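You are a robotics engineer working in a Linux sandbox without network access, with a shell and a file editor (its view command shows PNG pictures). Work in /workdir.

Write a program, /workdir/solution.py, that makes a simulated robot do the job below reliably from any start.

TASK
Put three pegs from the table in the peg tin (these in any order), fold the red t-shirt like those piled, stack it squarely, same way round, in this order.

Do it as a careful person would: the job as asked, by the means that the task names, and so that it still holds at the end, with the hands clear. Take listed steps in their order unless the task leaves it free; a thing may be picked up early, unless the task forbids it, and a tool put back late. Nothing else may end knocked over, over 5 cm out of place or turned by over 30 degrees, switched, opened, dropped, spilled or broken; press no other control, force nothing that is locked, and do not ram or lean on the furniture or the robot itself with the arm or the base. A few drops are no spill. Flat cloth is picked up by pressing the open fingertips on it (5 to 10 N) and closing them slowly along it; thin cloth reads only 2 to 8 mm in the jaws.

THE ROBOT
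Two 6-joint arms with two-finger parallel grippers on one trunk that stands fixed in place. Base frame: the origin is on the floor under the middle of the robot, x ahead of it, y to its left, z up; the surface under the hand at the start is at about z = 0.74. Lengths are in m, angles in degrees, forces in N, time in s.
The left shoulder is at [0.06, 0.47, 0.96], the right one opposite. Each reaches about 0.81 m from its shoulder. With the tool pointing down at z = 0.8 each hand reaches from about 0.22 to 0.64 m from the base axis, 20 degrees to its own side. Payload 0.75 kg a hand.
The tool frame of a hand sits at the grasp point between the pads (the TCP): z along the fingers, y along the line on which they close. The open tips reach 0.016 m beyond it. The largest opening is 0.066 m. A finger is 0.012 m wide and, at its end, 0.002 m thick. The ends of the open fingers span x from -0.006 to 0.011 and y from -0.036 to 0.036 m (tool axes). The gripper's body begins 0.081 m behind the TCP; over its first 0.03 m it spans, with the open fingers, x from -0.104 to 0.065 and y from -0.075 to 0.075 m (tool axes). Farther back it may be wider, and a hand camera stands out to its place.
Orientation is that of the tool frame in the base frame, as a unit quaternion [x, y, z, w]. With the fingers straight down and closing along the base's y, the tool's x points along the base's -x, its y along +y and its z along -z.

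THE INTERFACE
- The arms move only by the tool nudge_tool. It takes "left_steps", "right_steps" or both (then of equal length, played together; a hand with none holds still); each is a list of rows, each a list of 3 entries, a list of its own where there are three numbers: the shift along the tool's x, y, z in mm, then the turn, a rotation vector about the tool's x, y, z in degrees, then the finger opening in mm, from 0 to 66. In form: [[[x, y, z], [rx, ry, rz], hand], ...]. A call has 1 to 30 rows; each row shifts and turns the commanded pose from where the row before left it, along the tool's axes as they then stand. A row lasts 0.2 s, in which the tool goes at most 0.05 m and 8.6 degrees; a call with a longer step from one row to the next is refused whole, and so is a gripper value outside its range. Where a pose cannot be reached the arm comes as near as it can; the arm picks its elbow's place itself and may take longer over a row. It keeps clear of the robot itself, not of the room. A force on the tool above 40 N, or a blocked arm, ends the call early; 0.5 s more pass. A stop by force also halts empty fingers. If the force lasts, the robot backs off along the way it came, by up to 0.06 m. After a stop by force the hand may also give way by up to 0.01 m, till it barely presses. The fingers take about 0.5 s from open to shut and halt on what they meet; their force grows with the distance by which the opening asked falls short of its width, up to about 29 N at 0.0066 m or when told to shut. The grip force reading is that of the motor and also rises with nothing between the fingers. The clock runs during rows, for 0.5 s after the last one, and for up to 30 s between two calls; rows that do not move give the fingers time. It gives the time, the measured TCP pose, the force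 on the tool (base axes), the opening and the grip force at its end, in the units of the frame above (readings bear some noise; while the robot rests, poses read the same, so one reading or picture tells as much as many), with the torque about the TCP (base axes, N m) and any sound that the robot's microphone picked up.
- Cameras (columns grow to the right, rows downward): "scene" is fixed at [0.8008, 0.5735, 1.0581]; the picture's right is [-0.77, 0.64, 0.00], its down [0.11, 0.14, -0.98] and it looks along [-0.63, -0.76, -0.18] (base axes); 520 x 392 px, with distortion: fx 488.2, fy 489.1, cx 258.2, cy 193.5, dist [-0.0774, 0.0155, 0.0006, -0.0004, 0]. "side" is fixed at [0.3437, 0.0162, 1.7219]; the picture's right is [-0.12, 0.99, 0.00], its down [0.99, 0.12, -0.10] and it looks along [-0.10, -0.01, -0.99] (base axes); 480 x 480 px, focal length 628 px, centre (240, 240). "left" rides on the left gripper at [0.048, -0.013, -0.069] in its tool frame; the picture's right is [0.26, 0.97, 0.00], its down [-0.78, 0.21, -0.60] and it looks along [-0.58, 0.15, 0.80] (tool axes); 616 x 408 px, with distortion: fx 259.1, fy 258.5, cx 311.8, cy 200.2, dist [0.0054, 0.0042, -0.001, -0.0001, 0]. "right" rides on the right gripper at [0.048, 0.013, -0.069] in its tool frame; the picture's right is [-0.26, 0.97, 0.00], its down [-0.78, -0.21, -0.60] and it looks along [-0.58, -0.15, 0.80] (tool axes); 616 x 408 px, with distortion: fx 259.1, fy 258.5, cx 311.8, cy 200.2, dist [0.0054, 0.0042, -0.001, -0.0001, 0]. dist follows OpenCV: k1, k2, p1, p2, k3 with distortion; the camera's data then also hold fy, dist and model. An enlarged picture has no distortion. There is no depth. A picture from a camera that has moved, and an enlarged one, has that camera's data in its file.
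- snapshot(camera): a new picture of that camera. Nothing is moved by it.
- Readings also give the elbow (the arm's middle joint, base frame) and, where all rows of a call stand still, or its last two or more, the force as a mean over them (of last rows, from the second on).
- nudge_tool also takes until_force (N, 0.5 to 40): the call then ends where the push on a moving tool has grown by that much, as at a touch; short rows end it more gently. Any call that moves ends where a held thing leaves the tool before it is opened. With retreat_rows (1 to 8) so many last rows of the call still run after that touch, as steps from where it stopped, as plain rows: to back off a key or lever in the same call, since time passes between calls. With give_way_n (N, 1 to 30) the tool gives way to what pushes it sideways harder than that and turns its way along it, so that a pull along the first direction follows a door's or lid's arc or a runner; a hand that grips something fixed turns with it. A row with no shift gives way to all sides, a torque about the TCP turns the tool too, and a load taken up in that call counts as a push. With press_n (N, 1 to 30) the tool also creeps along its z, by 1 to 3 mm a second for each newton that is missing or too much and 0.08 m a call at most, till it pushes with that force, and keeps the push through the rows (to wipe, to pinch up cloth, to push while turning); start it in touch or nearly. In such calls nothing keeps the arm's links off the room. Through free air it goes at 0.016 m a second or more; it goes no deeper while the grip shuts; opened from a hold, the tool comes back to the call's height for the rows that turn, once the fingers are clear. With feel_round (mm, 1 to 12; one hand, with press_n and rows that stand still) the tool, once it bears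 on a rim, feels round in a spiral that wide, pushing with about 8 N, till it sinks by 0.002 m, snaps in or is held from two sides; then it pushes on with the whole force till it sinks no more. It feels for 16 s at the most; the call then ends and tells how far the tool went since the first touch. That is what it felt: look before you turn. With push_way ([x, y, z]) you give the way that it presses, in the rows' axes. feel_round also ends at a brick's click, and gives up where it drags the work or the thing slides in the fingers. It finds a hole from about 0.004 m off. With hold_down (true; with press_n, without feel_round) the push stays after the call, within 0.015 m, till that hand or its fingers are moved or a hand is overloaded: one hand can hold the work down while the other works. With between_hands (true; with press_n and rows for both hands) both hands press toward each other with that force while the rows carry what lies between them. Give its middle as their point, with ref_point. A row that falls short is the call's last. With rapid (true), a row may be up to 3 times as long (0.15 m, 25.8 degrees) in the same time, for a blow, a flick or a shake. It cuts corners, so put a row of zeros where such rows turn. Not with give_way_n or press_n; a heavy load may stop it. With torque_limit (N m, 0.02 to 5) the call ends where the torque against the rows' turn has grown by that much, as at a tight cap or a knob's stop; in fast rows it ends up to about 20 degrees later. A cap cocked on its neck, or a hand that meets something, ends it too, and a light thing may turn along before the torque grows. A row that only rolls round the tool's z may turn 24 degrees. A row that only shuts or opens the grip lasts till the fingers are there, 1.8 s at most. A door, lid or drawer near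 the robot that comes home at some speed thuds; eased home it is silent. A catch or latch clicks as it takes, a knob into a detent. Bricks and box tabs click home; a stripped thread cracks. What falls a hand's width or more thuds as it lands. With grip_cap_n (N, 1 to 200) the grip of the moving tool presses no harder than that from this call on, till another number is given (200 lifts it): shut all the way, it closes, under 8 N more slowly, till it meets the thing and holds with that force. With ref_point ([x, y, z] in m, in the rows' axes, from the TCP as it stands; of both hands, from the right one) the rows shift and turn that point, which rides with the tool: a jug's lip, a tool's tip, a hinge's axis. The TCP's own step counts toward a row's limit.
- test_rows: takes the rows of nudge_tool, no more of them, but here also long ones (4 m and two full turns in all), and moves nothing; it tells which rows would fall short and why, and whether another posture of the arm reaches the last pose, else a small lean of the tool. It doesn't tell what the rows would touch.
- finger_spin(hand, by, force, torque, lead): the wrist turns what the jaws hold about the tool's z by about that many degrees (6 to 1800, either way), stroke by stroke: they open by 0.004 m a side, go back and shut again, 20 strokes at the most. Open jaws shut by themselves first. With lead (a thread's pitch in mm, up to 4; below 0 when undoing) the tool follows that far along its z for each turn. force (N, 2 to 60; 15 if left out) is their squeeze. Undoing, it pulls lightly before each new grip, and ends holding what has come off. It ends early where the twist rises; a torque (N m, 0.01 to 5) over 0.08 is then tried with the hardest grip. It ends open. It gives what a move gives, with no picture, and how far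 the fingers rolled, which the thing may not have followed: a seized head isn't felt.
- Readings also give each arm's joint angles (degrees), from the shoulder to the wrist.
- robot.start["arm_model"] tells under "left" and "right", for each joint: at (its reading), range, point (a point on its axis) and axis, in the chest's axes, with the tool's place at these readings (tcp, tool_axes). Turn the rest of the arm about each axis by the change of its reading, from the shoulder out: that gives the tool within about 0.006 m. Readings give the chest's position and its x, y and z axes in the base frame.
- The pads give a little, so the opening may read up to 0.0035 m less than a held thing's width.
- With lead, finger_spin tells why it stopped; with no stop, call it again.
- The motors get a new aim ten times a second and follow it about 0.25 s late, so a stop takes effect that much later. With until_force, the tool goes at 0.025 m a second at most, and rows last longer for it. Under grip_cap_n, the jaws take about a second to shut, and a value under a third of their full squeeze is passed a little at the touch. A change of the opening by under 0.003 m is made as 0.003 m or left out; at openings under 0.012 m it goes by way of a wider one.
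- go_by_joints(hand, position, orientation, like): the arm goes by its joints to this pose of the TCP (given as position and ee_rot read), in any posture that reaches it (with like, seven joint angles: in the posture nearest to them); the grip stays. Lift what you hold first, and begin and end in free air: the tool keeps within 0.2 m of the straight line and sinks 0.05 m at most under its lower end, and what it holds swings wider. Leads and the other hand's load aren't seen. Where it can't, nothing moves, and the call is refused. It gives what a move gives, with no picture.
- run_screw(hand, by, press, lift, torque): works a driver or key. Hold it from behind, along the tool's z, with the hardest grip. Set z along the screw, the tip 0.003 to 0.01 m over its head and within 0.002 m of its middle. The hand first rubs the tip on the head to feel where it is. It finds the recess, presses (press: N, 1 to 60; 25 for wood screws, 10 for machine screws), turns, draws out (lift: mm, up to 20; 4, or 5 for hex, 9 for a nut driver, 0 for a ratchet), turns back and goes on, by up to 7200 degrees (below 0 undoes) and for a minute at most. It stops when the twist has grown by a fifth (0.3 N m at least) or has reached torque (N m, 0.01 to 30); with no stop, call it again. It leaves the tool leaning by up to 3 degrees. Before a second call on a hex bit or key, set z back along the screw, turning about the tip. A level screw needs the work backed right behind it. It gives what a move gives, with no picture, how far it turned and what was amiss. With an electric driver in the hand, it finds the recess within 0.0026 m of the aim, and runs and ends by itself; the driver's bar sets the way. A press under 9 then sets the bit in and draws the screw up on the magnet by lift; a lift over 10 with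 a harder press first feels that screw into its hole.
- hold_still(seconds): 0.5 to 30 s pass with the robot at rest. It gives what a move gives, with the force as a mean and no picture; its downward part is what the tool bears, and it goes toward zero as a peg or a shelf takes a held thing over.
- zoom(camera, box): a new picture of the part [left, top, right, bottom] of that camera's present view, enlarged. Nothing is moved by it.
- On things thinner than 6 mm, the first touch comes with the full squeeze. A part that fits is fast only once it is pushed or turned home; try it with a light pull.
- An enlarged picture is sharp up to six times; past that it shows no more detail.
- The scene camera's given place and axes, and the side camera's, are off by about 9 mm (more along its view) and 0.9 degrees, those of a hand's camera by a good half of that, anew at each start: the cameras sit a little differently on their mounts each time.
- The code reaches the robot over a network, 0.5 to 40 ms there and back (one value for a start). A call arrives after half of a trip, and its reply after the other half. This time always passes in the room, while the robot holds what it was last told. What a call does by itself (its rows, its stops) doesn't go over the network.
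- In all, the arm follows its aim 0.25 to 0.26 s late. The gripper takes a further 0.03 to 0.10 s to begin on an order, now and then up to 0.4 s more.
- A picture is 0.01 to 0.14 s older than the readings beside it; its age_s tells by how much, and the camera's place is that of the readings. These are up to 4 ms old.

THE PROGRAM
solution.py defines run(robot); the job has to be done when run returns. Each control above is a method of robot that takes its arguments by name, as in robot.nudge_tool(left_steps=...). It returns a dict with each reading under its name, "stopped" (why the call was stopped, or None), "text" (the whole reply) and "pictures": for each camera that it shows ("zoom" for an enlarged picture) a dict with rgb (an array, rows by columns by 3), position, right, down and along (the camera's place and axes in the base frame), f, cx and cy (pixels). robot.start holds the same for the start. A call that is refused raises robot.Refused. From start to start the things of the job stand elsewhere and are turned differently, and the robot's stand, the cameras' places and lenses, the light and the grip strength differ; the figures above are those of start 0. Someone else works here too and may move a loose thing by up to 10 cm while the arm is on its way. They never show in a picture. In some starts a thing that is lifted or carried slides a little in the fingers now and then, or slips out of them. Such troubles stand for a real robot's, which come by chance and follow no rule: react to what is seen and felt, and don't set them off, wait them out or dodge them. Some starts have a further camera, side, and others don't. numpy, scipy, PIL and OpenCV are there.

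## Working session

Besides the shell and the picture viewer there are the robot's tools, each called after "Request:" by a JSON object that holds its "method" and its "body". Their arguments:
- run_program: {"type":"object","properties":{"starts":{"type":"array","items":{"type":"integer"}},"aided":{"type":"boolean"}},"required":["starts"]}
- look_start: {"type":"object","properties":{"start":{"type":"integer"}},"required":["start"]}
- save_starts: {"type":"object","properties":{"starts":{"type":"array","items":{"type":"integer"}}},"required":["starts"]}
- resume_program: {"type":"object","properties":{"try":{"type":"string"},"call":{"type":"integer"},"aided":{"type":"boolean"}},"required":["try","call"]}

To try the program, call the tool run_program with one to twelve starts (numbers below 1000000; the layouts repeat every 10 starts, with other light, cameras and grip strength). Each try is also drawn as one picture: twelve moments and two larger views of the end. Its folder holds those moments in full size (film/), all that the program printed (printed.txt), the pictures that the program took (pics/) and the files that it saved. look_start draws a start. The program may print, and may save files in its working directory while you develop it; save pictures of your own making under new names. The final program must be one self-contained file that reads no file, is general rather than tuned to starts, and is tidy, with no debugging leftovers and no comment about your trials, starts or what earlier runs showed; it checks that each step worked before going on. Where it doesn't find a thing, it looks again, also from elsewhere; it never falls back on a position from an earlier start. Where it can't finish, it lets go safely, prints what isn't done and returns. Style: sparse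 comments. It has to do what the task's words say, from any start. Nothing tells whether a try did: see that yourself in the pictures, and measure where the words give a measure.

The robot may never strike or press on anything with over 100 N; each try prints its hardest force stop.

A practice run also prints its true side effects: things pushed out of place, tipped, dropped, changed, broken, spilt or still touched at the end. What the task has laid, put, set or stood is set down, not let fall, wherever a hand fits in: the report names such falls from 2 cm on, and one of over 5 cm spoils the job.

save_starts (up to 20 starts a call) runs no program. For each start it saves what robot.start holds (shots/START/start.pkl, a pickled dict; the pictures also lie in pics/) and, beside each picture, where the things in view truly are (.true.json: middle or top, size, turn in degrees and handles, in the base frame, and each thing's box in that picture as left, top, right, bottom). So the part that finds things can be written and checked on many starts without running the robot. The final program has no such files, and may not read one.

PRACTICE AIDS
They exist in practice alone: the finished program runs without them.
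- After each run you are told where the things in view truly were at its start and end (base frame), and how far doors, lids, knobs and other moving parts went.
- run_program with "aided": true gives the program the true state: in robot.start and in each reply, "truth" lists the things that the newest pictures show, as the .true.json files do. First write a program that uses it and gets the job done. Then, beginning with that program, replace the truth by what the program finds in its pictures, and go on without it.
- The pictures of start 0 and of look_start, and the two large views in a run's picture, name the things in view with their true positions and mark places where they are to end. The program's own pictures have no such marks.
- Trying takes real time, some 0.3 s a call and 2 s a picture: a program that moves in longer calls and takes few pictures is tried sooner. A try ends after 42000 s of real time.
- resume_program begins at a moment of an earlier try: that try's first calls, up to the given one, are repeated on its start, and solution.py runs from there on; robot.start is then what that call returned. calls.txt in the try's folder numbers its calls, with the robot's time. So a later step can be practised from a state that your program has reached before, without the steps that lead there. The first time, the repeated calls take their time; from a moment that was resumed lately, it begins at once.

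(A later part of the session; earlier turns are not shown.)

```bash
cd /workdir; cat src/c_pegs.py
```

```text
# ---------------------------------------------------------------- the table's things

TOUR = [{"left": (0.26, 0.15, 1.07, 0, -8), "right": (0.26, -0.15, 1.07, 0, -8)},
        {"left": (0.33, 0.28, 1.00, -65, 0), "right": (0.30, -0.42, 1.04, 0, -15)},
        {"left": (0.47, 0.16, 1.00, -90, 5), "right": (0.46, -0.36, 1.03, 60, 0)},
        {"left": (0.42, 0.12, 0.95, -30, 0), "right": (0.40, -0.20, 1.00, -45, 0)},
        {"left": (0.30, 0.24, 1.08, -30, -12), "right": (0.42, -0.26, 1.03, 15, -18)}]
OVERVIEW = {"left": (0.27, 0.11, 1.07, 0, -8), "right": (0.27, -0.23, 1.07, 0, -8)}


class Room:
    """The robot and what it knows of the table."""

    def __init__(self, robot):
        self.body = Body(robot)
        self.table = self.pile = self.tin = self.tin_view = self.tin_home = None
        self.pegs = []

    def survey(self):
        body = self.body
        body.move(leg(grip=dict.fromkeys(HANDS, OPEN), rows=2))
        views = body.look()
        for shift in (0, 0.06, -0.03):
            for stop in TOUR:
                body.move(leg({h: pose((x + shift, y), z - abs(shift), yaw, lean)
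                               for h, (x, y, z, yaw, lean) in stop.items()}, dict.fromkeys(HANDS, OPEN)))
                views += body.look()
            if calibrate(list(body.arm.values()), views):
                self.table = find_table(views)
                self.pile = find_pile(views, self.table)
                self.tin = find_tin(views, self.table)
                if self.pile is not None and self.tin is not None:
                    self.pegs = find_pegs(views, self.tin, self.free())
                    return
            views = views[-4:]
        raise GiveUp("the tin and the pile weren't found")

    def free(self):
        return self.table & ~grow(self.pile.mask, 9)

    def lookout(self, hand, xy, turn=0.0):
        """A pose from which the hand's camera sees that spot between the open fingers."""
        arm = self.body.arm[hand]
        yaw = arm.heading(xy) + turn
        for back in np.arange(0.1, 0.6, 0.03):
            lean = np.clip(np.degrees(np.arctan2(back, 0.33)) - 32, -15, 20)
            p = pose(xy[:2] - back * way(yaw), TABLE + 0.28, yaw, lean)
            p[0] = max(p[0], 0.25)
            if arm.reaches(p):
                break
        return p

    def stand_by(self, xy):
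        """A pose for the left hand from which it watches the right one work."""
        place = np.array([0.3 + 0.4 * max(xy[0] - 0.3, 0), max(xy[1] + 0.3, 0.17)])
        return pose(place, TABLE + 0.3, bearing(xy[:2] - place), 0)

    def look_from(self, poses):
        self.body.travel(poses, {h: OPEN for h in poses if self.body.grip[h] > 0})
        return self.body.look()

    def update_tin(self, views):
        tin = find_tin(views, self.table & (norm(SPOTS - self.tin[:2]) < 0.16))
        if tin is not None:
            self.tin = np.r_[tin[:2], wrap(tin[2], self.tin[2], 180)]
        return tin is not None

    def seek_tin(self):
        views = []
        for turn in (0, -40, 40):
            before = self.tin
            views += self.look_from({"right": self.lookout("right", self.tin, turn), "left": self.stand_by(self.tin)})
            self.tin_view = views[-2]
            if self.update_tin(views) and (norm(self.tin[:2] - before[:2]) < 0.02 or turn):
                return views
        self.survey()
        return views

    # ------------------------------------------------------------ pegs

    def stow_pegs(self, count=3):
        self.seek_tin()
        spare = max(len(self.pegs) - count, 0)
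        slots, missed, checked = [], [], False
        for _ in range(6 * count):
            if not self.pegs or len(slots) >= count and len(self.pegs) <= spare:
                if checked:
                    break
                self.seek_pegs(thorough=len(slots) < count)
                checked = True
                continue
            peg = min(self.pegs, key=lambda p: (sum(norm(p[:2] - m[:2]) < 0.03 for m in missed),
                                                -self.finger_room(p), norm(p[:2] - self.tin[:2])))
            self.pegs = [p for p in self.pegs if p is not peg]
            held, checked = self.pick_peg(peg, self.peg_slot(slots)[0]), False
            if held is None or not self.place_peg(held, slots):
                missed.append(peg)
                self.seek_pegs()
                self.pegs = [p for p in self.pegs if sum(norm(p[:2] - m[:2]) < 0.03 for m in missed) < 4]
        return len(slots) >= count and len(self.pegs) <= spare or checked and not self.pegs and bool(missed)

    def seek_pegs(self, thorough=False):
        views = self.seek_tin()
        for stop in TOUR if thorough else [OVERVIEW]:
            views += self.look_from({h: pose((x, y), z, yaw, lean) for h, (x, y, z, yaw, lean) in stop.items()})
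        self.pegs = find_pegs(views, self.tin, self.free())

    def finger_room(self, peg):
        fingers = to_table(peg, [[0, 0.02], [0, -0.02]])
        gaps = [-box_depth(to_thing(p, fingers), *PEG[:2]).max() for p in self.pegs if p is not peg]
        return min(gaps + [-box_depth(to_thing(self.tin, fingers), *TIN[:2]).max() - 0.01, 0.015])

    def peg_slot(self, taken):
        """The best pose to let a peg go in, and its place in the tin, beside those taken."""
        arm, inner = self.body.arm["right"], TIN[:2] - 0.01
        body = lattice(PEG[0], PEG[1], 0.018)
        best = -np.inf, None, None
        for angle in range(0, 360, 15):
            yaw = wrap(self.tin[2] + angle)
            least = arm.leaning(self.tin[:2] - 0.02 * way(yaw), TIN_FLOOR + 0.01, yaw)
            if least is None or abs(wrap(yaw - arm.heading(self.tin))) > 100:
                continue
            for xy in lattice(0.048, 0.048, 0.008):
                slot = np.r_[xy, angle]
                points = to_table(slot, body)
                score = min(box_depth(points, *inner).min(), 0.012)
                for other in taken:
                    score -= 0.3 * max(box_depth(to_thing(other, points), *PEG[:2]).max() + 0.004, 0)
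                    score -= 0.3 * max(0.022 - norm(other[:2] - xy), 0)
                if len(taken) < 2:
                    score += 0.15 * min(abs(to_thing(slot, [0, 0])[1]), 0.021)
                if score < best[0]:
                    continue
                p = arm.leaning(to_table(self.tin, xy), TIN_FLOOR + 0.01, yaw, norm(least[4:]))
                if p is not None:
                    lean = norm(p[4:])
                    back = 0.028 * np.tan(np.radians(lean)) + 0.01
                    fingers = to_table(slot, [[-back, 0.024], [-back, -0.024], [0.01, 0.024], [0.01, -0.024]])
                    score += min(box_depth(fingers, *inner).min() - 0.004, 0) - 0.0002 * lean
                    if score > best[0]:
                        best = score, p, slot
        if best[1] is None:
            raise GiveUp("the tin is out of reach")
        return best[1:]

    def peg_grip(self, peg, lean):
        """A clear pose to take the peg in, leaning as nearly as may be as it will over the tin."""
        arm = self.body.arm["right"]
        yaw = wrap(peg[2], arm.heading(peg), 180)
        leans = [t * way(yaw) for t in (25, 15) if t < lean + 5] + [(0, 0)]
        for tilt in leans + [(-10, 0), (-20, 0), (-30, 0)]:
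            p = np.r_[peg[:2], TABLE, yaw, tilt]
            p[4:] = arm.eased(p - [0.008, 0, 0, 0, 0, 0])[4:]
            p[2] += 0.005 + abs(to_thing([0, 0, yaw], p[4:])) @ [0.00014, 0.00022]
            lower = p - [0.008, 0, 0.01, 0, 0, 0]
            if arm.reaches(p) and self.body.can(leg({"right": raised(lower, TABLE + 0.1)}), leg({"right": lower})):
                return p
        return None

    def pick_peg(self, peg, slot):
        """Takes the peg up; gives the lean that it is held with, or None."""
        body = self.body
        if body.aim("right")[2] < TABLE + 0.09:
            body.move(leg({"right": raised(body.aim("right"), TABLE + 0.1)}))
        grip = self.peg_grip(peg, norm(slot[4:]))
        if grip is None:
            return None
        body.travel({"right": raised(grip, TABLE + 0.06), "left": self.stand_by(self.tin)}, {"right": OPEN})
        seen = find_pegs(body.look(["right"]), self.tin, self.free(), peg)
        if not seen or abs(wrap(seen[0][2] - peg[2], 0, 180)) > 25:
            return None
        grip = np.r_[seen[0][:2], grip[2], wrap(seen[0][2], grip[3], 180), grip[4:]] + body.lag("right")
        arrived = body.move(leg({"right": grip + 0.024 * UP}, {"right": 36}, rows=2),
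                            leg({"right": grip}, speed=0.05))
        if arrived and body.at("right")[2] < TABLE + 0.016:
            body.move(leg(grip={"right": 0}, rows=3), leg(rows=2), leg({"right": grip + 0.04 * UP}, speed=0.1))
            if 0.009 < body.width("right") < 0.026:
                return grip[4:] @ way(grip[3])
            body.move(leg({"right": grip + 0.004 * UP}, speed=0.1))
        body.move(leg(grip={"right": 36}))
        return None

    def place_peg(self, lean, slots):
        body = self.body
        for _ in range(3):
            goal, slot = self.peg_slot(slots)
            droop = PEG[0] / 2 * np.sin(np.radians(abs(norm(goal[4:]) - lean)))
            over = raised(goal, TABLE + TIN[2] + 0.035 + droop)
            way_there = np.linspace(body.aim("right"), over, 20)
            blocked = ((box_depth(to_thing(self.tin, way_there[:, :2]), *TIN[:2]) > -0.075)
                       | (sample(distance_to(self.pile.mask), way_there[:, :2]) < 0.075))
            rise = way_there[max(blocked.argmax() - 1, 0)]
            low = max(body.aim("right")[2], TABLE + 0.04 + droop * blocked.argmax() / 20)
            body.move(leg({"right": raised(rise, low), "left": self.stand_by(self.tin)}),
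                      leg({"right": raised(rise, over[2] + 0.01)}))
            if body.width("right") < 0.009 or tin_stays(self.tin_view, *body.look(["left"]), self.tin):
                break
            self.seek_tin()
        else:
            goal, slot = self.peg_slot(slots)
            over = raised(goal, over[2])
        body.move(leg({"right": over + 0.01 * UP}), leg({"right": over - 0.012 * UP}))
        if body.width("right") < 0.009:
            body.move(leg(grip={"right": 36}))
            return False
        goal = goal + 0.7 * droop * UP + body.lag("right")
        body.move(leg({"right": goal}, speed=0.06))
        body.move(leg(grip={"right": 1000 * body.width("right") + 9}), leg(rows=1),
                  leg({"right": raised(goal, TABLE + 0.11)}, speed=0.12))
        slots.append(slot)
        return True

    # ------------------------------------------------------------ the tin

    def tin_room(self, taken):
        """For each spot, the gap that the tin would leave there to what is taken."""
        half = int(norm(TIN[:2]) / 2 / CELL) + 1
        offsets = CELL * np.moveaxis(np.mgrid[-half:half + 1, -half:half + 1], 0, -1)
        shape = box_depth(to_thing([0, 0, self.tin[2]], offsets), *TIN[:2], 0.012) > 0
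        return distance_to(cv2.dilate(np.uint8(taken), np.uint8(shape)) > 0)

    def park_tin(self, area):
        """Slides the tin out of that area."""
        for _ in range(3):
            self.seek_tin()
            room = self.tin_room(area)
            if sample(room, self.tin[None, :2])[0] > 0:
                return
            if self.tin_home is None:
                self.tin_home = self.tin
            cost = (norm(SPOTS - self.tin[:2]) + 3 * np.maximum(self.body.arm["right"].radius(SPOTS) - 0.66, 0)
                    + 30 * np.maximum(0.012 - room, 0)
                    + 10 * np.maximum(0.045 - self.tin_room(self.pile.mask), 0)
                    + 50 * np.maximum(0.02 - self.tin_room(~self.table), 0))
            self.slide_tin(np.r_[spot(np.unravel_index(cost.argmin(), cost.shape)), self.tin[2]], self.pile.mask)

    def return_tin(self):
        for _ in range(4):
            if self.tin_home is None:
                break
            views = self.seek_tin()
            turn = wrap(self.tin_home[2] - self.tin[2], 0, 180)
            if norm(self.tin[:2] - self.tin_home[:2]) < 0.02 and abs(turn) < 12:
                self.tin_home = None
            else:
                taken = self.pile.mask | outline(views, "red", self.table, TABLE + 0.02)
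                self.slide_tin(np.r_[self.tin_home[:2], self.tin[2] + turn], taken)
        return self.tin_home is None

    def slide_tin(self, goal, taken):
        body, arm = self.body, self.body.arm["right"]
        room = self.tin_room(taken)

        def route_cost(via):
            points = np.r_[np.linspace(self.tin[:2], via, 15), np.linspace(via, goal[:2], 15)]
            return (norm(via - self.tin[:2]) + norm(goal[:2] - via) + 0.1 * arm.radius(via)
                    + 20 * np.maximum(0.025 - sample(room, points), 0).mean())

        middle = (self.tin + goal) / 2
        route = [self.tin, np.r_[min(middle[:2] + lattice(0.24, 0.24, 0.02), key=route_cost), middle[2]], goal]
        grips = []
        for wall in (0, 90, 180, 270):
            out = TIN[wall % 180 // 90] / 2 - 0.002
            for along in (0, 0.015, -0.015, 0.03, -0.03):
                xy = to_table([0, 0, wall], [out, along])
                yaw = wrap(self.tin[2] + wall + 90, arm.heading(self.tin), 180) - self.tin[2]
                for lean in range(0, 42, 4):
                    poses = [pose(to_table(p, xy), TABLE + TIN[2] - 0.016, p[2] + yaw, lean) for p in route]
                    if all(arm.reaches(p) for p in poses):
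                        grips.append((lean + 150 * abs(along), poses))
                        break
        if not grips:
            raise GiveUp("the tin can't be reached to move it")
        first, via, last = min(grips, key=lambda g: g[0])[1]
        body.travel({"right": first + 0.04 * UP}, {"right": OPEN})
        before = self.tin
        if not tin_stays(self.tin_view, *body.look(["left"]), self.tin):
            return
        first = first + body.lag("right") + 0.004 * UP
        if body.move(leg({"right": first + 0.03 * UP}, {"right": 30}, rows=2), leg({"right": first}, speed=0.06)):
            body.move(leg(grip={"right": 0}, rows=3), leg(rows=2))
            if 0.001 < body.width("right") < 0.012:
                if body.move(leg({"right": via + 0.003 * UP}, speed=0.12), leg({"right": last + 0.003 * UP}, speed=0.12),
                             leg({"right": last})):
                    self.tin = goal
                else:
                    self.tin = np.r_[body.at("right")[:2] + before[:2] - first[:2], before[2]]
        body.move(leg(grip={"right": 24}), leg({"right": raised(body.aim("right"), TABLE + 0.1)}, speed=0.12))

    # ------------------------------------------------------------ the pile

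    def seek_pile(self, colour="yellow"):
        """Looks where the pile stands now, by the colour of its top shirt."""
        pile, views = self.pile, []
        z = pile.z - 0.008 if colour == "yellow" else pile.z + 0.018
        for turn in (-35, 35, 0):
            views += self.look_from({"right": self.lookout("right", pile.place, turn), "left": self.stand_by(pile.place)})
            mask = outline(views, colour, self.table & (norm(SPOTS - pile.place[:2]) < 0.28), z)
            if mask.sum() * CELL ** 2 > 0.6 * pile.length * pile.width and turn >= 0:
                pile.follow(Bundle(mask, z))
                return views
        raise GiveUp("the pile wasn't found again")

    def pile_lane(self, goal):
        """The area that the pile and the pushing hand take up on their way there."""
        corners = lattice(self.pile.length + 0.04, self.pile.width + 0.08, 0.05)
        points = np.concatenate([to_table(place, corners) for place in (self.pile.place, goal)])
        return filled(cv2.convexHull(np.float32(points))[:, 0])

    def push_cost(self, start, end):
        """For pushes from start to end: their cost, their way in the pile's axes, and the fingers' place in those."""
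        change, size = end - start, np.array([self.pile.length, self.pile.width])
        heading = bearing(change) - (start + end)[..., 2] / 2
        side = np.int32(np.round(heading / 90))
        length, slant = norm(change[..., :2]) + 1e-6, np.radians(heading - 90 * side)
        depth, face = size[side % 2] / 2, size[1 - side % 2] / 2
        twist = 0.009 * np.radians(change[..., 2]) / (length * np.cos(slant))
        offset = -twist - depth * np.tan(slant)
        strain = np.max([abs(slant) / 0.45, abs(offset) / (face - 0.04), abs(twist) / 0.045, 0.012 / length], 0)
        behind = start[..., :2] - (depth + 0.065)[..., None] * way(start[..., 2] + 90 * side)
        awkward = (np.minimum(*(arm.radius(behind) for arm in self.body.arm.values())) > 0.59) | (behind[..., 0] < 0.22)
        tips = np.stack([-depth - 0.009, np.clip(offset, 0.05 - face, face - 0.05)], -1)
        return 0.15 + length + 0.05 * strain + 10 * np.maximum(strain - 1, 0) + 10 * awkward, 90 * side, tips

    def push_poses(self, end, room):
        """A hand and its poses for a push to that place, the first just short of the pile; None if neither can."""
        pile = self.pile
        _, side, tips = self.push_cost(pile.place, end)
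        places = [place + [0, 0, side] for place in arc(pile.place, end, 6)]
        taken = np.r_[to_thing([0, 0, side], lattice(pile.length, pile.width, 0.03)),
                      lattice(0.04, 0.09, 0.02) + tips - [0.035, 0]]
        gaps = [sample(room, to_table(place, taken)).min() for place in places]
        if gaps[0] <= 0 or min(gaps) < min(0.012, gaps[0] - 0.002):
            return None
        route = [np.r_[to_table(place, tips - [0.022 * (k == 0), 0]), place[2]] for k, place in enumerate(places)]
        for lean in (22, 16, 28, 34, 40, 10):
            for hand in HANDS[::-1]:
                arm = self.body.arm[hand]
                for turn in (0, 180):
                    turn = wrap(route[0][2] + turn, arm.heading(route[0])) - route[0][2]
                    poses = [pose(p, TABLE + 0.009, p[2] + turn, lean, p[2]) for p in route]
                    if all(arm.reaches(p) and norm(arm.eased(p) - p) < 1e-6 for p in poses):
                        return hand, poses
        return None

    def plan_push(self, goal, room):
        """The first of up to three pushes that bring the pile to the goal: its end, hand and poses."""
        pile = self.pile
        stops = np.array([np.r_[place[:2] + shift, place[2] + turn] for place in arc(pile.place, goal, 3)
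                          for shift in np.r_[lattice(0.16, 0.16, 0.02), lattice(0.014, 0.014, 0.007)]
                          for turn in (-25, -15, -8, -3, 0, 3, 8, 15, 25)])
        rims = np.array([to_table(stop, lattice(pile.length, pile.width, 0.06)) for stop in stops])
        stops = stops[(sample(room, rims).min(1) > 0.01) & (rims[..., 0].min(1) > 0.21)]
        miss, first = pile_miss(stops, goal), self.push_cost(pile.place, stops)[0]
        last = np.where(miss < 0.75, 0.08 * miss, self.push_cost(stops, goal)[0])
        near, far = first < 1, last < 1
        then = self.push_cost(stops[near, None], stops[far])[0] + last[far]
        cost = first[near] + np.minimum(last[near], then.min(1, initial=np.inf))
        for stop in stops[near][[k for k in np.argsort(cost)[:60] if cost[k] < 2.5]]:
            push = self.push_poses(stop, room)
            if push:
                return stop, *push
        return None

    def slide_pile(self, goal, colour="yellow", taken=False):
        """Pushes the pile to the goal with open fingertips; True if it got there."""
        body, pile = self.body, self.pile
        room = distance_to(taken | (box_depth(to_thing(self.tin, SPOTS), *TIN[:2]) > 0))
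        for _ in range(6):
            say('PILE', pile.place, 'goal', goal, 'miss', pile_miss(pile.place, goal))
            push = self.plan_push(goal, room) if pile_miss(pile.place, goal) > 1 else None
            if push is None:
                break
            stop, hand, poses = push
            say('PUSH', hand, stop, poses[0], poses[-1])
            other = HANDS[hand == "left"]
            body.travel({hand: poses[0] + 0.02 * UP, other: pose((0.3, 0.3 * SIDE[other]), 1.05, 0)}, {hand: OPEN}, TABLE + 0.12)
            body.move(leg({hand: poses[0] + body.lag(hand)}, speed=0.08))
            for part in (poses[1:2], poses[2:4], poses[4:]):
                if not body.move(*[leg({hand: p + body.lag(hand)}, speed=0.1) for p in part]):
                    break
            here = body.aim(hand)
            back = np.r_[-0.02 * unit(here[4:]), 0.01, 0, 0, 0]
            body.move(leg({hand: here + back}, speed=0.1), leg({hand: here + 2 * back + 0.09 * UP}))
            pile.place = stop
            self.seek_pile(colour)
            mark('pushed')
        return pile_miss(pile.place, goal) < 2


def pile_miss(place, goal):
    """How far the places lie from the goal, with 1 for what may be left."""
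    return np.maximum(norm((place - goal)[..., :2]) / 0.014, abs((place - goal)[..., 2]) / 5)


def arc(start, end, parts):
    """The places along an even turn from start to end."""
    turn = end[2] - start[2] + 1e-3
    chord = (end - start)[:2] / way(turn / 2)[1]
    return np.array([np.r_[to_table([*start[:2], (t - 1) * turn / 2], chord * way(t * turn / 2)[1]),
                           start[2] + t * turn] for t in np.linspace(0, 1, parts + 1)])
```

```bash
cd /workdir; cat src/d_shirt.py; cat dev/exp10.py dev/build.sh dev/spy.py dev/ids.py dev/load.py dev/stages.py
```

```text
# ---------------------------------------------------------------- the shirt

# Half the outline of a shirt that lies flat: along it from the collar's tips, and across.
HALF_SHIRT = np.array([(-0.007, 0), (0, 0.055), (-0.018, 0.07), (-0.043, 0.15), (-0.095, 0.245),
                       (-0.183, 0.197), (-0.17, 0.153), (-0.4, 0.153)])
SHIRT = np.r_[HALF_SHIRT[:0:-1] * [1, -1], HALF_SHIRT]
HEM, FLANK = HALF_SHIRT[-1]
HEM_X = 0.27


def shirt_depth(points):
    """How far inside the flat shirt's outline the points lie; below 0 outside."""
    place = np.array([0.7, 0.0, 0.0])
    shape = filled(to_table(place, SHIRT))
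    return sample(distance_to(~shape) - distance_to(shape), to_table(place, points))


SHIRT_POINTS = lattice(0.48, 0.56, 0.004) + [HEM / 2, 0]
SHIRT_DEPTH = shirt_depth(SHIRT_POINTS)


class Cloth:
    """The red shirt's outline, from above."""

    def __init__(self, views, area, z, level):
        red, count = share(views, "red", z)
        self.mask = ndimage.binary_fill_holes(largest(grow(grow((red > level) & area, 1), -1)))
        self.points = SPOTS[self.mask]
        self.evidence = blur((2.0 * self.mask - 1) * (count > 0), 1.5)
        self.face_up = (share(views, "yellow", z)[0][grow(self.mask, -4)] > 0.5).sum() > 40

    def tip(self, direction, among=slice(None)):
        points = self.points[among]
        reach = points @ unit(direction)
        return points[reach > reach.max() - 0.003].mean(0)

    def corners(self):
        """The corners of the largest triangle in the outline."""
        hull = cv2.convexHull(np.float32(self.points))[:, 0].astype(float)
        a, b = hull[:, None, None] - hull, hull[None, :, None] - hull
        area = a[..., 0] * b[..., 1] - a[..., 1] * b[..., 0]
        return hull[list(np.unravel_index(area.argmax(), area.shape))]

    def find(self):
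        """The place of the flat shirt that best covers the outline."""
        weights = np.where(SHIRT_DEPTH > 0, 1.0, -1.0 * (SHIRT_DEPTH > -0.025))
        weights *= np.where(abs(SHIRT_POINTS[:, 1]) > FLANK + 0.025, 0.5, 1)
        middle = [HEM / 2, 0]
        near = norm(SPOTS - self.points.mean(0)) < 0.08
        place, _ = search(self.evidence, SHIRT_POINTS - middle, weights, range(-180, 180, 10), near, 4)
        return np.r_[to_table(place, np.negative(middle)), place[2]]

    def fit(self, place, part):
        """The place near this one at which that part of the shirt's outline fits best."""
        part = part & (abs(SHIRT_DEPTH) < 0.02)
        middle = SHIRT_POINTS[part].mean(0)
        fitted, _ = refine(self.evidence, SHIRT_POINTS[part] - middle, np.sign(SHIRT_DEPTH[part]),
                           np.r_[to_table(place, middle), place[2]])
        return np.r_[to_table(fitted, -middle), fitted[2]]

    def cover(self, place, part):
        return np.mean(sample(self.evidence, to_table(place, SHIRT_POINTS[part & (SHIRT_DEPTH > 0.005)])) >= 0)


class Folder:
    """Spreads, folds and stacks the shirt."""

    def __init__(self, room):
        self.room, self.body = room, room.body
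        across = SPOTS[cell([0.56, 0])[0].astype(int)][room.table[cell([0.56, 0])[0].astype(int)], 1]
        self.middle = float(np.clip(SPOTS[room.pile.mask, 1].max() + 0.24, 0.0, max(across.max() - 0.26, 0.0)))
        self.place = None

    def area(self):
        half = np.array([(0.2, 0.19), (0.42, 0.19), (0.45, 0.26), (0.68, 0.26), (0.74, 0.18)])
        return filled(np.r_[half, half[::-1] * [1, -1]] + [0, self.middle])

    def see(self, z=TABLE + 0.004, level=0.55, stops=((0.27, 1.07, -8),)):
        views = []
        for x, height, lean in stops:
            views += self.room.look_from({h: pose((x, self.middle + 0.14 * SIDE[h]), height, 0, lean) for h in HANDS})
        return Cloth(views, self.room.table, z, level)

    def see_heap(self):
        room, views = self.room, []
        middle = self.see().points.mean(0)
        for turn in (0, -50):
            views += room.look_from({"left": pose(middle + 0.02 * way(turn), TABLE + 0.29, turn - 20, -20),
                "right": pose((middle[0] + 0.002 * turn, middle[1] - 0.32), TABLE + 0.28, 80 + turn / 3, 0)})
        return Cloth(views, room.table, TABLE + 0.006, 0.85)

    # ------------------------------------------------------------ taking hold and letting go

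    def holds(self, hands):
        return all(0.0008 < self.body.width(h) < 0.03 for h in hands)

    def grip_at(self, hand, xy, yaw, lean=0):
        """A pose at the table with the fingertips as level as reach allows."""
        arm = self.body.arm[hand]
        level = arm.leaning(xy, TABLE, yaw, lean)
        return arm.eased(pose(xy, TABLE, yaw, lean) if level is None else level)

    def pinch(self, poses, opening, creep=None, hover=0.03, push=None):
        """Presses the open fingertips down at the poses and shuts them, creeping that far meanwhile."""
        body = self.body
        creep = {h: np.r_[creep[h], 0, 0, 0, 0] if creep else 0 for h in poses}
        tilt = {h: opening / 2000 * abs(frame(p)[1][2, 1]) * UP for h, p in poses.items()}
        poses = {h: p + tilt[h] for h, p in poses.items()}
        if not body.travel({h: p + hover * UP for h, p in poses.items()}, dict.fromkeys(poses, opening), V.get('travel', TABLE + 0.1)):
            return False
        touch = {h: p + body.lag(h) for h, p in poses.items()}
        press = {h: p - V.get('press', 7) * 0.00067 * (body.arm[h].radius(p) / 0.37) ** 1.3 * UP for h, p in touch.items()}
        if not body.move(leg({h: p + 0.008 * UP for h, p in touch.items()}, speed=0.12), leg(press, speed=0.045)):
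            return False
        if push is not None:
            press = {h: p + np.r_[push, 0, 0, 0, 0] for h, p in press.items()}
            body.move(leg(press, speed=0.06))
        body.move(leg({h: p + creep[h] - tilt[h] for h, p in press.items()}, dict.fromkeys(poses, 0), rows=4), leg(rows=2))
        return self.holds(poses)

    def let_go(self, onward, opening=24):
        """Opens the hands and draws them up and on, so that what they held falls flat."""
        body = self.body
        here = {h: body.aim(h) for h in onward}
        body.move(leg(grip=dict.fromkeys(onward, opening), rows=2), leg(rows=1),
                  leg({h: p + np.r_[onward[h], 0.025, 0, 0, 0] for h, p in here.items()}, speed=0.08),
                  leg({h: p + np.r_[onward[h], 0.07, 0, 0, 0] for h, p in here.items()}))

    def put_down(self, poses, onward):
        body = self.body
        body.move(leg({h: p + body.lag(h) for h, p in poses.items()}, speed=0.08))
        self.let_go(onward)

    # ------------------------------------------------------------ spreading

    def spread(self, grips, span, ahead):
        """Hangs the shirt from two grips and lays it out by drawing it toward the robot."""
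        body = self.body
        poses = {h: self.grip_at(h, xy, body.arm[h].heading(xy) * np.clip((xy[0] - 0.21) / 0.04, 0, 1))
                 for h, xy in grips.items()}
        if not self.pinch(poses, 45, hover=0.05):
            self.let_go(dict.fromkeys(grips, (0, 0)), 45)
            return False

        def hold(x, z, slope, lean=0, width=span):
            out = {h: ahead[h] * way(slope) for h in HANDS}
            return {h: body.arm[h].leaning((x + out[h][0], self.middle + SIDE[h] * width / 2), z + out[h][1],
                                           -35 * SIDE[h], lean, 90) for h in HANDS}

        body.move(leg({h: p + 0.08 * UP for h, p in poses.items()}, speed=0.15),
                  leg(hold(0.43, 0.99, -90, 20, span - 0.04)), leg(hold(0.47, 1.2, -90, 30)), leg(rows=2))
        mark('lifted')
        far = V.get('far', 0.68)
        body.move(leg(hold(far, 1.18, -90, 40)), leg(rows=2), leg(hold(far, 1.09, -80, 40)), leg(hold(far - 0.08, 0.96, -60, 30)),
                  leg(hold(0.45, 0.84, -30, 20)), leg(hold(0.34, 0.785, -10, 10)), leg(hold(HEM_X + 0.012, 0.765, 0)))
        self.put_down(hold(HEM_X + 0.012, TABLE + 0.008, 0), {h: (-0.008, 0.008 * SIDE[h]) for h in HANDS})
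        return True

    def locate(self, cloth):
        """The shirt's place, from the middle of its collar and of its hem."""
        u, v = SHIRT_POINTS.T
        rough = cloth.find()
        collar = cloth.fit(rough, (u > -0.07) & (abs(v) < 0.13))
        hem = cloth.fit(rough, u < -0.24)
        place = np.r_[collar[:2], wrap(bearing(collar[:2] - to_table(hem, [HEM, 0])))]
        say('LOCATE', rough, collar, hem, place, 'len', norm(collar[:2] - to_table(hem, [HEM, 0])), 'band', cloth.cover(place, abs(v) < 0.1), 'all', cloth.cover(place, v < 1), cloth.face_up)
        return place

    # ------------------------------------------------------------ folding

    def fold(self, edges, crease, normal, height, lean=0):
        """Takes the edges, each a point and the way into the cloth, and lays them over the crease."""
        body = self.body
        for bite in (V.get('bite', 0.028), 0.045):
            opening = 0.042
            starts, ends, creep, held = {}, {}, {}, {}
            for h, (edge, inward) in edges.items():
                arm = body.arm[h]
                yaw = wrap(bearing(inward) + 90, arm.heading(edge), 180)
                starts[h] = self.grip_at(h, edge + (bite - opening / 2) * inward, yaw, lean)
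                creep[h] = V.get('creep', 0.8) * opening / 2 * inward
                point = edge + bite * inward
                held[h] = np.r_[starts[h][:2] + creep[h], starts[h][2:]]
                ends[h] = arm.eased(np.r_[point + 2 * ((crease[h] - point) @ normal) * normal, TABLE + height, starts[h][3:]])
            if self.pinch(starts, 1000 * opening, creep):
                break
            self.let_go(dict.fromkeys(edges, (0, 0)), 40)
        else:
            return False
        half = {h: norm((ends[h] - held[h])[:2]) / 2 for h in edges}
        body.move(*[leg({h: held[h] + t * (ends[h] - held[h]) + (rise * half[h] + lift) * UP
                         for h in edges}, speed=0.18)
                    for t, rise, lift in ((0.03, 0.25, 0.012), (0.2, 0.6, 0.012), (0.5, 0.75, 0.008), (0.8, 0.5, 0.004), (1, 0, 0.014))])
        held = self.holds(edges)
        self.put_down(ends, dict.fromkeys(edges, 0.015 * normal))
        return held

    def fold_side(self, cloth, side, height):
        place, half = self.place, self.room.pile.width / 2
        own, other = HANDS[::side]
        along, out = way(place[2]), side * way(place[2] + 90)
        u, v = to_thing(place, cloth.points).T
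        sleeve = cloth.tip(out + 0.25 * along, u > -0.23), unit(-out - 0.2 * along)
        corner = cloth.tip(out - 0.8 * along, u < -0.3), unit(along - out)
        say('SIDE', side, to_thing(place, sleeve[0]), to_thing(place, corner[0]))
        top, bottom = place[:2] + half * out, place[:2] + (half - 0.005) * out
        if V.get('two', 1):
            return self.fold({own: sleeve, other: corner}, {own: top, other: bottom}, -out, height)
        corner = corner[0], unit(0.5 * along - out)
        return self.fold({own: sleeve}, {own: top}, -out, height) and self.fold({own: corner}, {own: bottom}, -out, 0.01)

    def fold_hem(self, cloth):
        place = self.place
        along = way(place[2])
        u, v = to_thing(place, cloth.points).T
        low = u < np.percentile(u, 15)
        middle, half = (v[low].max() + v[low].min()) / 2, np.ptp(v[low]) / 2
        edges = {}
        for h in HANDS:
            at = middle + SIDE[h] * (half - 0.022)
            edges[h] = to_table(place, [u[abs(v - at) < 0.008].min(), at]), along
        crease = to_table(place, [u.max() - self.room.pile.length - 0.004, 0])
        say('HEM', middle, half, u.min(), u.max())
        return self.fold(edges, dict.fromkeys(HANDS, crease), along, 0.022, 28)

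    # ------------------------------------------------------------ stacking

    def stack(self, cloth):
        body, arm, pile = self.body, self.body.arm["right"], self.room.pile
        u, v = to_thing(self.place, cloth.points).T
        middle = (np.percentile(v, 3) + np.percentile(v, 97)) / 2
        near = u[abs(v - middle) < 0.02].min()
        length = u.max() - near
        say('PACKET', length, np.ptp(v), middle)
        along, tilt = way(self.place[2]), V.get('tilt', 10)
        opening = 0.058 if tilt < 30 else 0.048
        slide = 0.03 if tilt > 20 else 0.0
        low = to_table(self.place, [near - 0.008, middle])
        start = np.r_[low + opening / 2 * way(tilt)[0] * along, TABLE, self.place[2] + 90, tilt * along]
        while not arm.reaches(start + np.r_[0.03 * along, -0.012, 0, 0, 0]) and norm(start[4:]) < 55:
            start[4:] += 2 * way(start[3])
        body.move(leg({"left": pose((0.3, self.middle + 0.22), 1.05, -30, 0)}))
        creep = {"right": (0.8 if tilt < 20 else -0.3 if tilt < 30 else -0.6) * opening / 2 * along}
        if not self.pinch({"right": start}, 1000 * opening, creep, 0.04, slide * along if slide else None):
            return False
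        mark('gripped')
        bite = 0.03
        toward = way(pile.place[2])
        goal = pile.place[:2] - (length / 2 - bite) * toward
        for lean in (tilt, 20, 10, 0, -10, -20):
            end = np.r_[goal, pile.z + 0.015, pile.place[2] - 90, lean * toward]
            if lean <= tilt and body.can(leg({"right": raised(end, 1.0)}), leg({"right": end - [0.01, 0, 0.01, 0, 0, 0]})):
                break
        say('END', end)

        def at(ahead, height, lean=1.0):
            return leg({"right": arm.eased(np.r_[end[:2] + ahead * toward, end[2] + height, end[3], lean * end[4:]])}, speed=0.15)

        drag = V.get('drag', 0.03)
        here = body.aim("right")
        body.move(leg({"right": arm.eased(here + np.r_[0.02 * along, 0.07, 0, 0, 0])}, speed=0.12),
                  leg({"right": arm.eased(np.r_[here[:2] + 0.1 * along, TABLE + 0.22, here[3], 0, 0])}, speed=0.15),
                  leg({"right": arm.eased(np.r_[here[:2] + 0.08 * along, TABLE + 0.29, here[3], 0, 0])}))
        mark('hanging', 1)
        body.move(leg(at(length - bite + drag, length + 0.02, 0)[0]), leg(rows=2))
        mark('turned', 1)
        body.move(at(length - bite + drag, length - bite - 0.01, 0), at(0.7 * length + drag, 0.58 * length, 0.3),
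                  at(0.4 * length, 0.25 * length, 0.7), at(0.02, 0.02), at(0, 0.008))
        mark('laid')
        self.put_down({"right": end}, {"right": -0.015 * toward})
        return True


V={}
def experiment(spy,S):
    global mark
    room=Room(spy); body=room.body; _watch(spy,body)
    def mark(tag,hands=0):
        peek(spy,tag); say('   TRUE',*[np.r_[spy.truth[n]['centre'],spy.truth[n]['yaw']+90] for n in('folded yellow t-shirt','folded blue t-shirt') if n in spy.truth])
    room.survey()
    say('pile',room.pile.place,room.pile.length,room.pile.width,room.pile.z,'tin',room.tin,'pegs',*room.pegs)
    say('stowed',room.stow_pegs()); mark('pegs')
    goal=np.array([.365,-.23,8]); home=room.pile.place
    area=filled(np.array([(.2,.3),(.67,.3),(.67,-.19),(.2,-.19)]))|room.pile_lane(goal)
    room.park_tin(area); room.seek_pile()
    say('there',room.slide_pile(goal)); say('back',room.slide_pile(home)); say('tin',room.return_tin()); mark('end')
#!/bin/sh
# usage: dev/build.sh dev/expN.py
cd /workdir; cat src/[a-y]_*.py dev/ids.py dev/spy.py $1 > solution.py; python -m pyflakes solution.py 2>/dev/null; python -c "import ast;ast.parse(open('solution.py').read())"
# dev only: records every call
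import pickle as _pk, time as _tm, traceback as _tb, sys as _sys
_LOG=[]; _TXT=[]; _T0=_tm.time()
def say(*a):
    _TXT.append(' '.join(str(np.round(x,3) if isinstance(x,(np.ndarray,float)) else x) for x in a))
    with open('log.txt','a') as f: f.write(_TXT[-1]+'\n')
def _dump(): _pk.dump(_LOG,open('log.pkl','wb'))
def _who():
    return '<'.join([f.name for f in _tb.extract_stack()[::-1] if f.name not in('_who','call','move','look','<listcomp>','travel','can','run','_run')][:2])
class Spy:
    def __init__(s,r):
        s.r=r; s.Refused=r.Refused; s.start=r.start; s.n=0; s.body=None; s.truth={}; s.note(r.start,'start',{})
    def note(s,o,name,kw):
        e={k:v for k,v in o.items() if k!='pictures'}; e.update(n=s.n,call=name,who=_who(),kw=kw,pictures={})
        for c,p in (o.get('pictures') or {}).items():
            e['pictures'][c]=dict(p,rgb=None,jpg=cv2.imencode('.jpg',p['rgb'],[cv2.IMWRITE_JPEG_QUALITY,97,cv2.IMWRITE_JPEG_SAMPLING_FACTOR,cv2.IMWRITE_JPEG_SAMPLING_FACTOR_444])[1])
        if s.body: e['offsets']={h:a.offsets.copy() for h,a in s.body.arm.items()}
        for t in o.get('truth') or []: s.truth[t['name']]=t
        _LOG.append(e)
    def __getattr__(s,name):
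        def call(**kw):
            try: o=getattr(s.r,name)(**kw)
            except s.r.Refused as x: say('REFUSED',name,_who(),x); raise
            s.n+=1; s.note(o,name,kw)
            if name=='test_rows' and 'fall short' in o['text']: say(f'#{s.n}',_who(),o['text'][:150].replace('\n',' '))
            return o
        return call
def _watch(spy,body):
    spy.body=body; mv=body.move
    def move(*legs,**kw):
        plan=body.plan(legs); goal={h:body.arm[h].true_pose(*r[-1][1]) for h,r in plan.items()}; t0=body.now['t']
        ok=mv(*legs,**kw); o=body.now
        say(f"#{spy.n} {_who()} rows {len(next(iter(plan.values())))} t {o['t']} real {_tm.time()-_T0:.0f}",'' if ok else f"FAILED {o['stopped']}",*[f"\n     {h[0]} {np.round(g[:3],3).tolist()} {np.round(g[3:]).tolist()} e {np.round((body.at(h)-g)[:3]*1e3).tolist()} F {o[h+'_force']} w {o[h+'_gripper_width']*1e3:.1f}" for h,g in goal.items()])
        return ok
    body.move=move
def peek(spy,tag,cams=('side','scene')):
    for c in cams:
        spy.snapshot(camera=c); _LOG[-1]['tag']=tag
    t=spy.truth.get('red t-shirt')
    if t: say('   PEEK',tag,{k:v for k,v in t.items() if k not in('name','corners')})
    _dump()
def run(robot):
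    spy=Spy(robot)
    try: experiment(spy,IDS.get(round(float(robot.start['pictures']['scene']['position'][0]),4)))
    except Exception: say(_tb.format_exc()); print(_tb.format_exc()[-300:])
    _dump()
IDS={0.8008: 0, 1.2731: 1, 1.221: 2, 0.8521: 3, 1.1736: 4, 0.7854: 5, 0.6925: 6, 0.9332: 7, 1.0234: 8, 1.1689: 9, 1.0603: 10, 1.5006: 11, 1.2394: 12, 0.9826: 13, 1.0272: 14, 1.3301: 15, 1.1309: 16, 0.6559: 17, 1.083: 18, 0.8615: 19, 0.6858: 20, 1.2409: 21, 1.2165: 22, 0.9083: 23, 1.235: 24, 0.9652: 25, 0.5314: 26, 1.0117: 27, 1.0739: 28, 1.5391: 29, 1.0499: 30, 1.1229: 31, 1.1837: 32, 0.8258: 33, 1.1676: 34, 0.9365: 35, 0.6017: 36, 1.0359: 37, 0.285: 38, 1.2058: 39}
import pickle,glob,sys
exec(''.join(open(f).read() for f in sorted(glob.glob('/workdir/src/[a-y]_*.py'))))
exec(open('/workdir/dev/show.py').read())
def load(d):
    L=pickle.load(open(f'/workdir/runs/{d}/log.pkl','rb')); last={}
    for e in L:
        last.update({k:v for k,v in e.items() if k.startswith(('left_','right_')) or k=='t'})
        for k,v in last.items(): e.setdefault(k,v)
    return L
def rgb_of(p): return cv2.imdecode(p['jpg'],1) if p.get('rgb') is None else p['rgb']
def views_of(L,es):
    arms={h:Arm(h,L[0]) for h in HANDS}; out=[]
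    for e in es:
        for h in HANDS:
            if h in e['pictures']:
                if 'offsets' in e: arms[h].offsets=e['offsets'][h]
                p=dict(e['pictures'][h]); p['rgb']=rgb_of(p)
                v=View(p,arms[h],(np.array(e[h+'_position']),Rotation.from_quat(e[h+'_ee_rot']).as_matrix())); v.rgb=cv2.undistort(p['rgb'],v.lens,np.array(p.get('dist',[0.]*5))); v.e=e; v.hand=h; out.append(v)
    return out
def save(name,img): cv2.imwrite('/workdir/tmp/'+name,np.ascontiguousarray(np.uint8(np.clip(img,0,255))[...,::-1]))
def plan_rgb(V,z):
    acc=np.zeros((ROWS,COLUMNS,3)); w=np.zeros((ROWS,COLUMNS))
    for v in V:
        s=v.shows(v.clear,z)*((v.place[2]-z)/norm(np.dstack([SPOTS-v.place[:2],np.full((ROWS,COLUMNS),v.place[2]-z)])))**8
        acc+=v.flat(v.rgb,z)*s[...,None]; w+=s
    return acc/(w[...,None]+1e-9)
def tagged(L,tag): return views_of(L,[e for e in L if e.get('tag')==tag])
def cut(o,x0=.74,x1=.2,y0=.3,y1=-.3):
    a,b=cell([x0,y0]).astype(int),cell([x1,y1]).astype(int); return np.uint8(o[a[0]:b[0],a[1]:b[1]].clip(0,255))
def peeked(L,tag,cam,k=-1):
    es=[e for e in L if e.get('tag')==tag and cam in e['pictures']]
    return rgb_of(es[k]['pictures'][cam]) if es else np.zeros((300,300,3),np.uint8)
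def redcrop(im,size=260,pad=30):
    r=im.astype(float); m=(r[...,0]>1.45*r[...,1])&(r[...,2]>.85*r[...,1])&(r[...,0]>60)
    if m.sum()<50: return cv2.resize(im,(size,size))
    y,x=np.nonzero(largest(grow(m,4))); h=max(np.ptp(y),np.ptp(x))/2+pad; c=((x.min()+x.max())/2,(y.min()+y.max())/2)
    return cv2.resize(cv2.getRectSubPix(im,(int(2*h),int(2*h)),c),(size,size),interpolation=cv2.INTER_CUBIC)
exec(open('/workdir/dev/load.py').read())
run,starts,tags=sys.argv[1],sys.argv[2].split(','),sys.argv[3].split(','); ims=[]
for s in starts:
    L=load(f'{run}_start{s}')
    for tag in tags:
        V=tagged(L,tag)
        if not V: ims.append(np.zeros((270,270,3),np.uint8)); continue
        if tag.startswith('stacked'):
            t=[t for e in L for t in e.get('truth') or [] if 'yellow' in t['name']][-1]; c=t['centre']
            o=np.uint8(plan_rgb(V[-1:],.80)); drawbox(o,np.r_[c[:2],t['yaw']+90],(.229,.189)); o=cv2.resize(cut(o,c[0]+.18,c[0]-.18,c[1]+.18,c[1]-.18),(270,270))
        else: o=cut(plan_rgb(V,.746),y0=.28,y1=-.26)
        ims.append(label(o,f'{s} {tag}'))
save('a.png',grid(ims,int(sys.argv[4]) if len(sys.argv)>4 else len(tags)))
```

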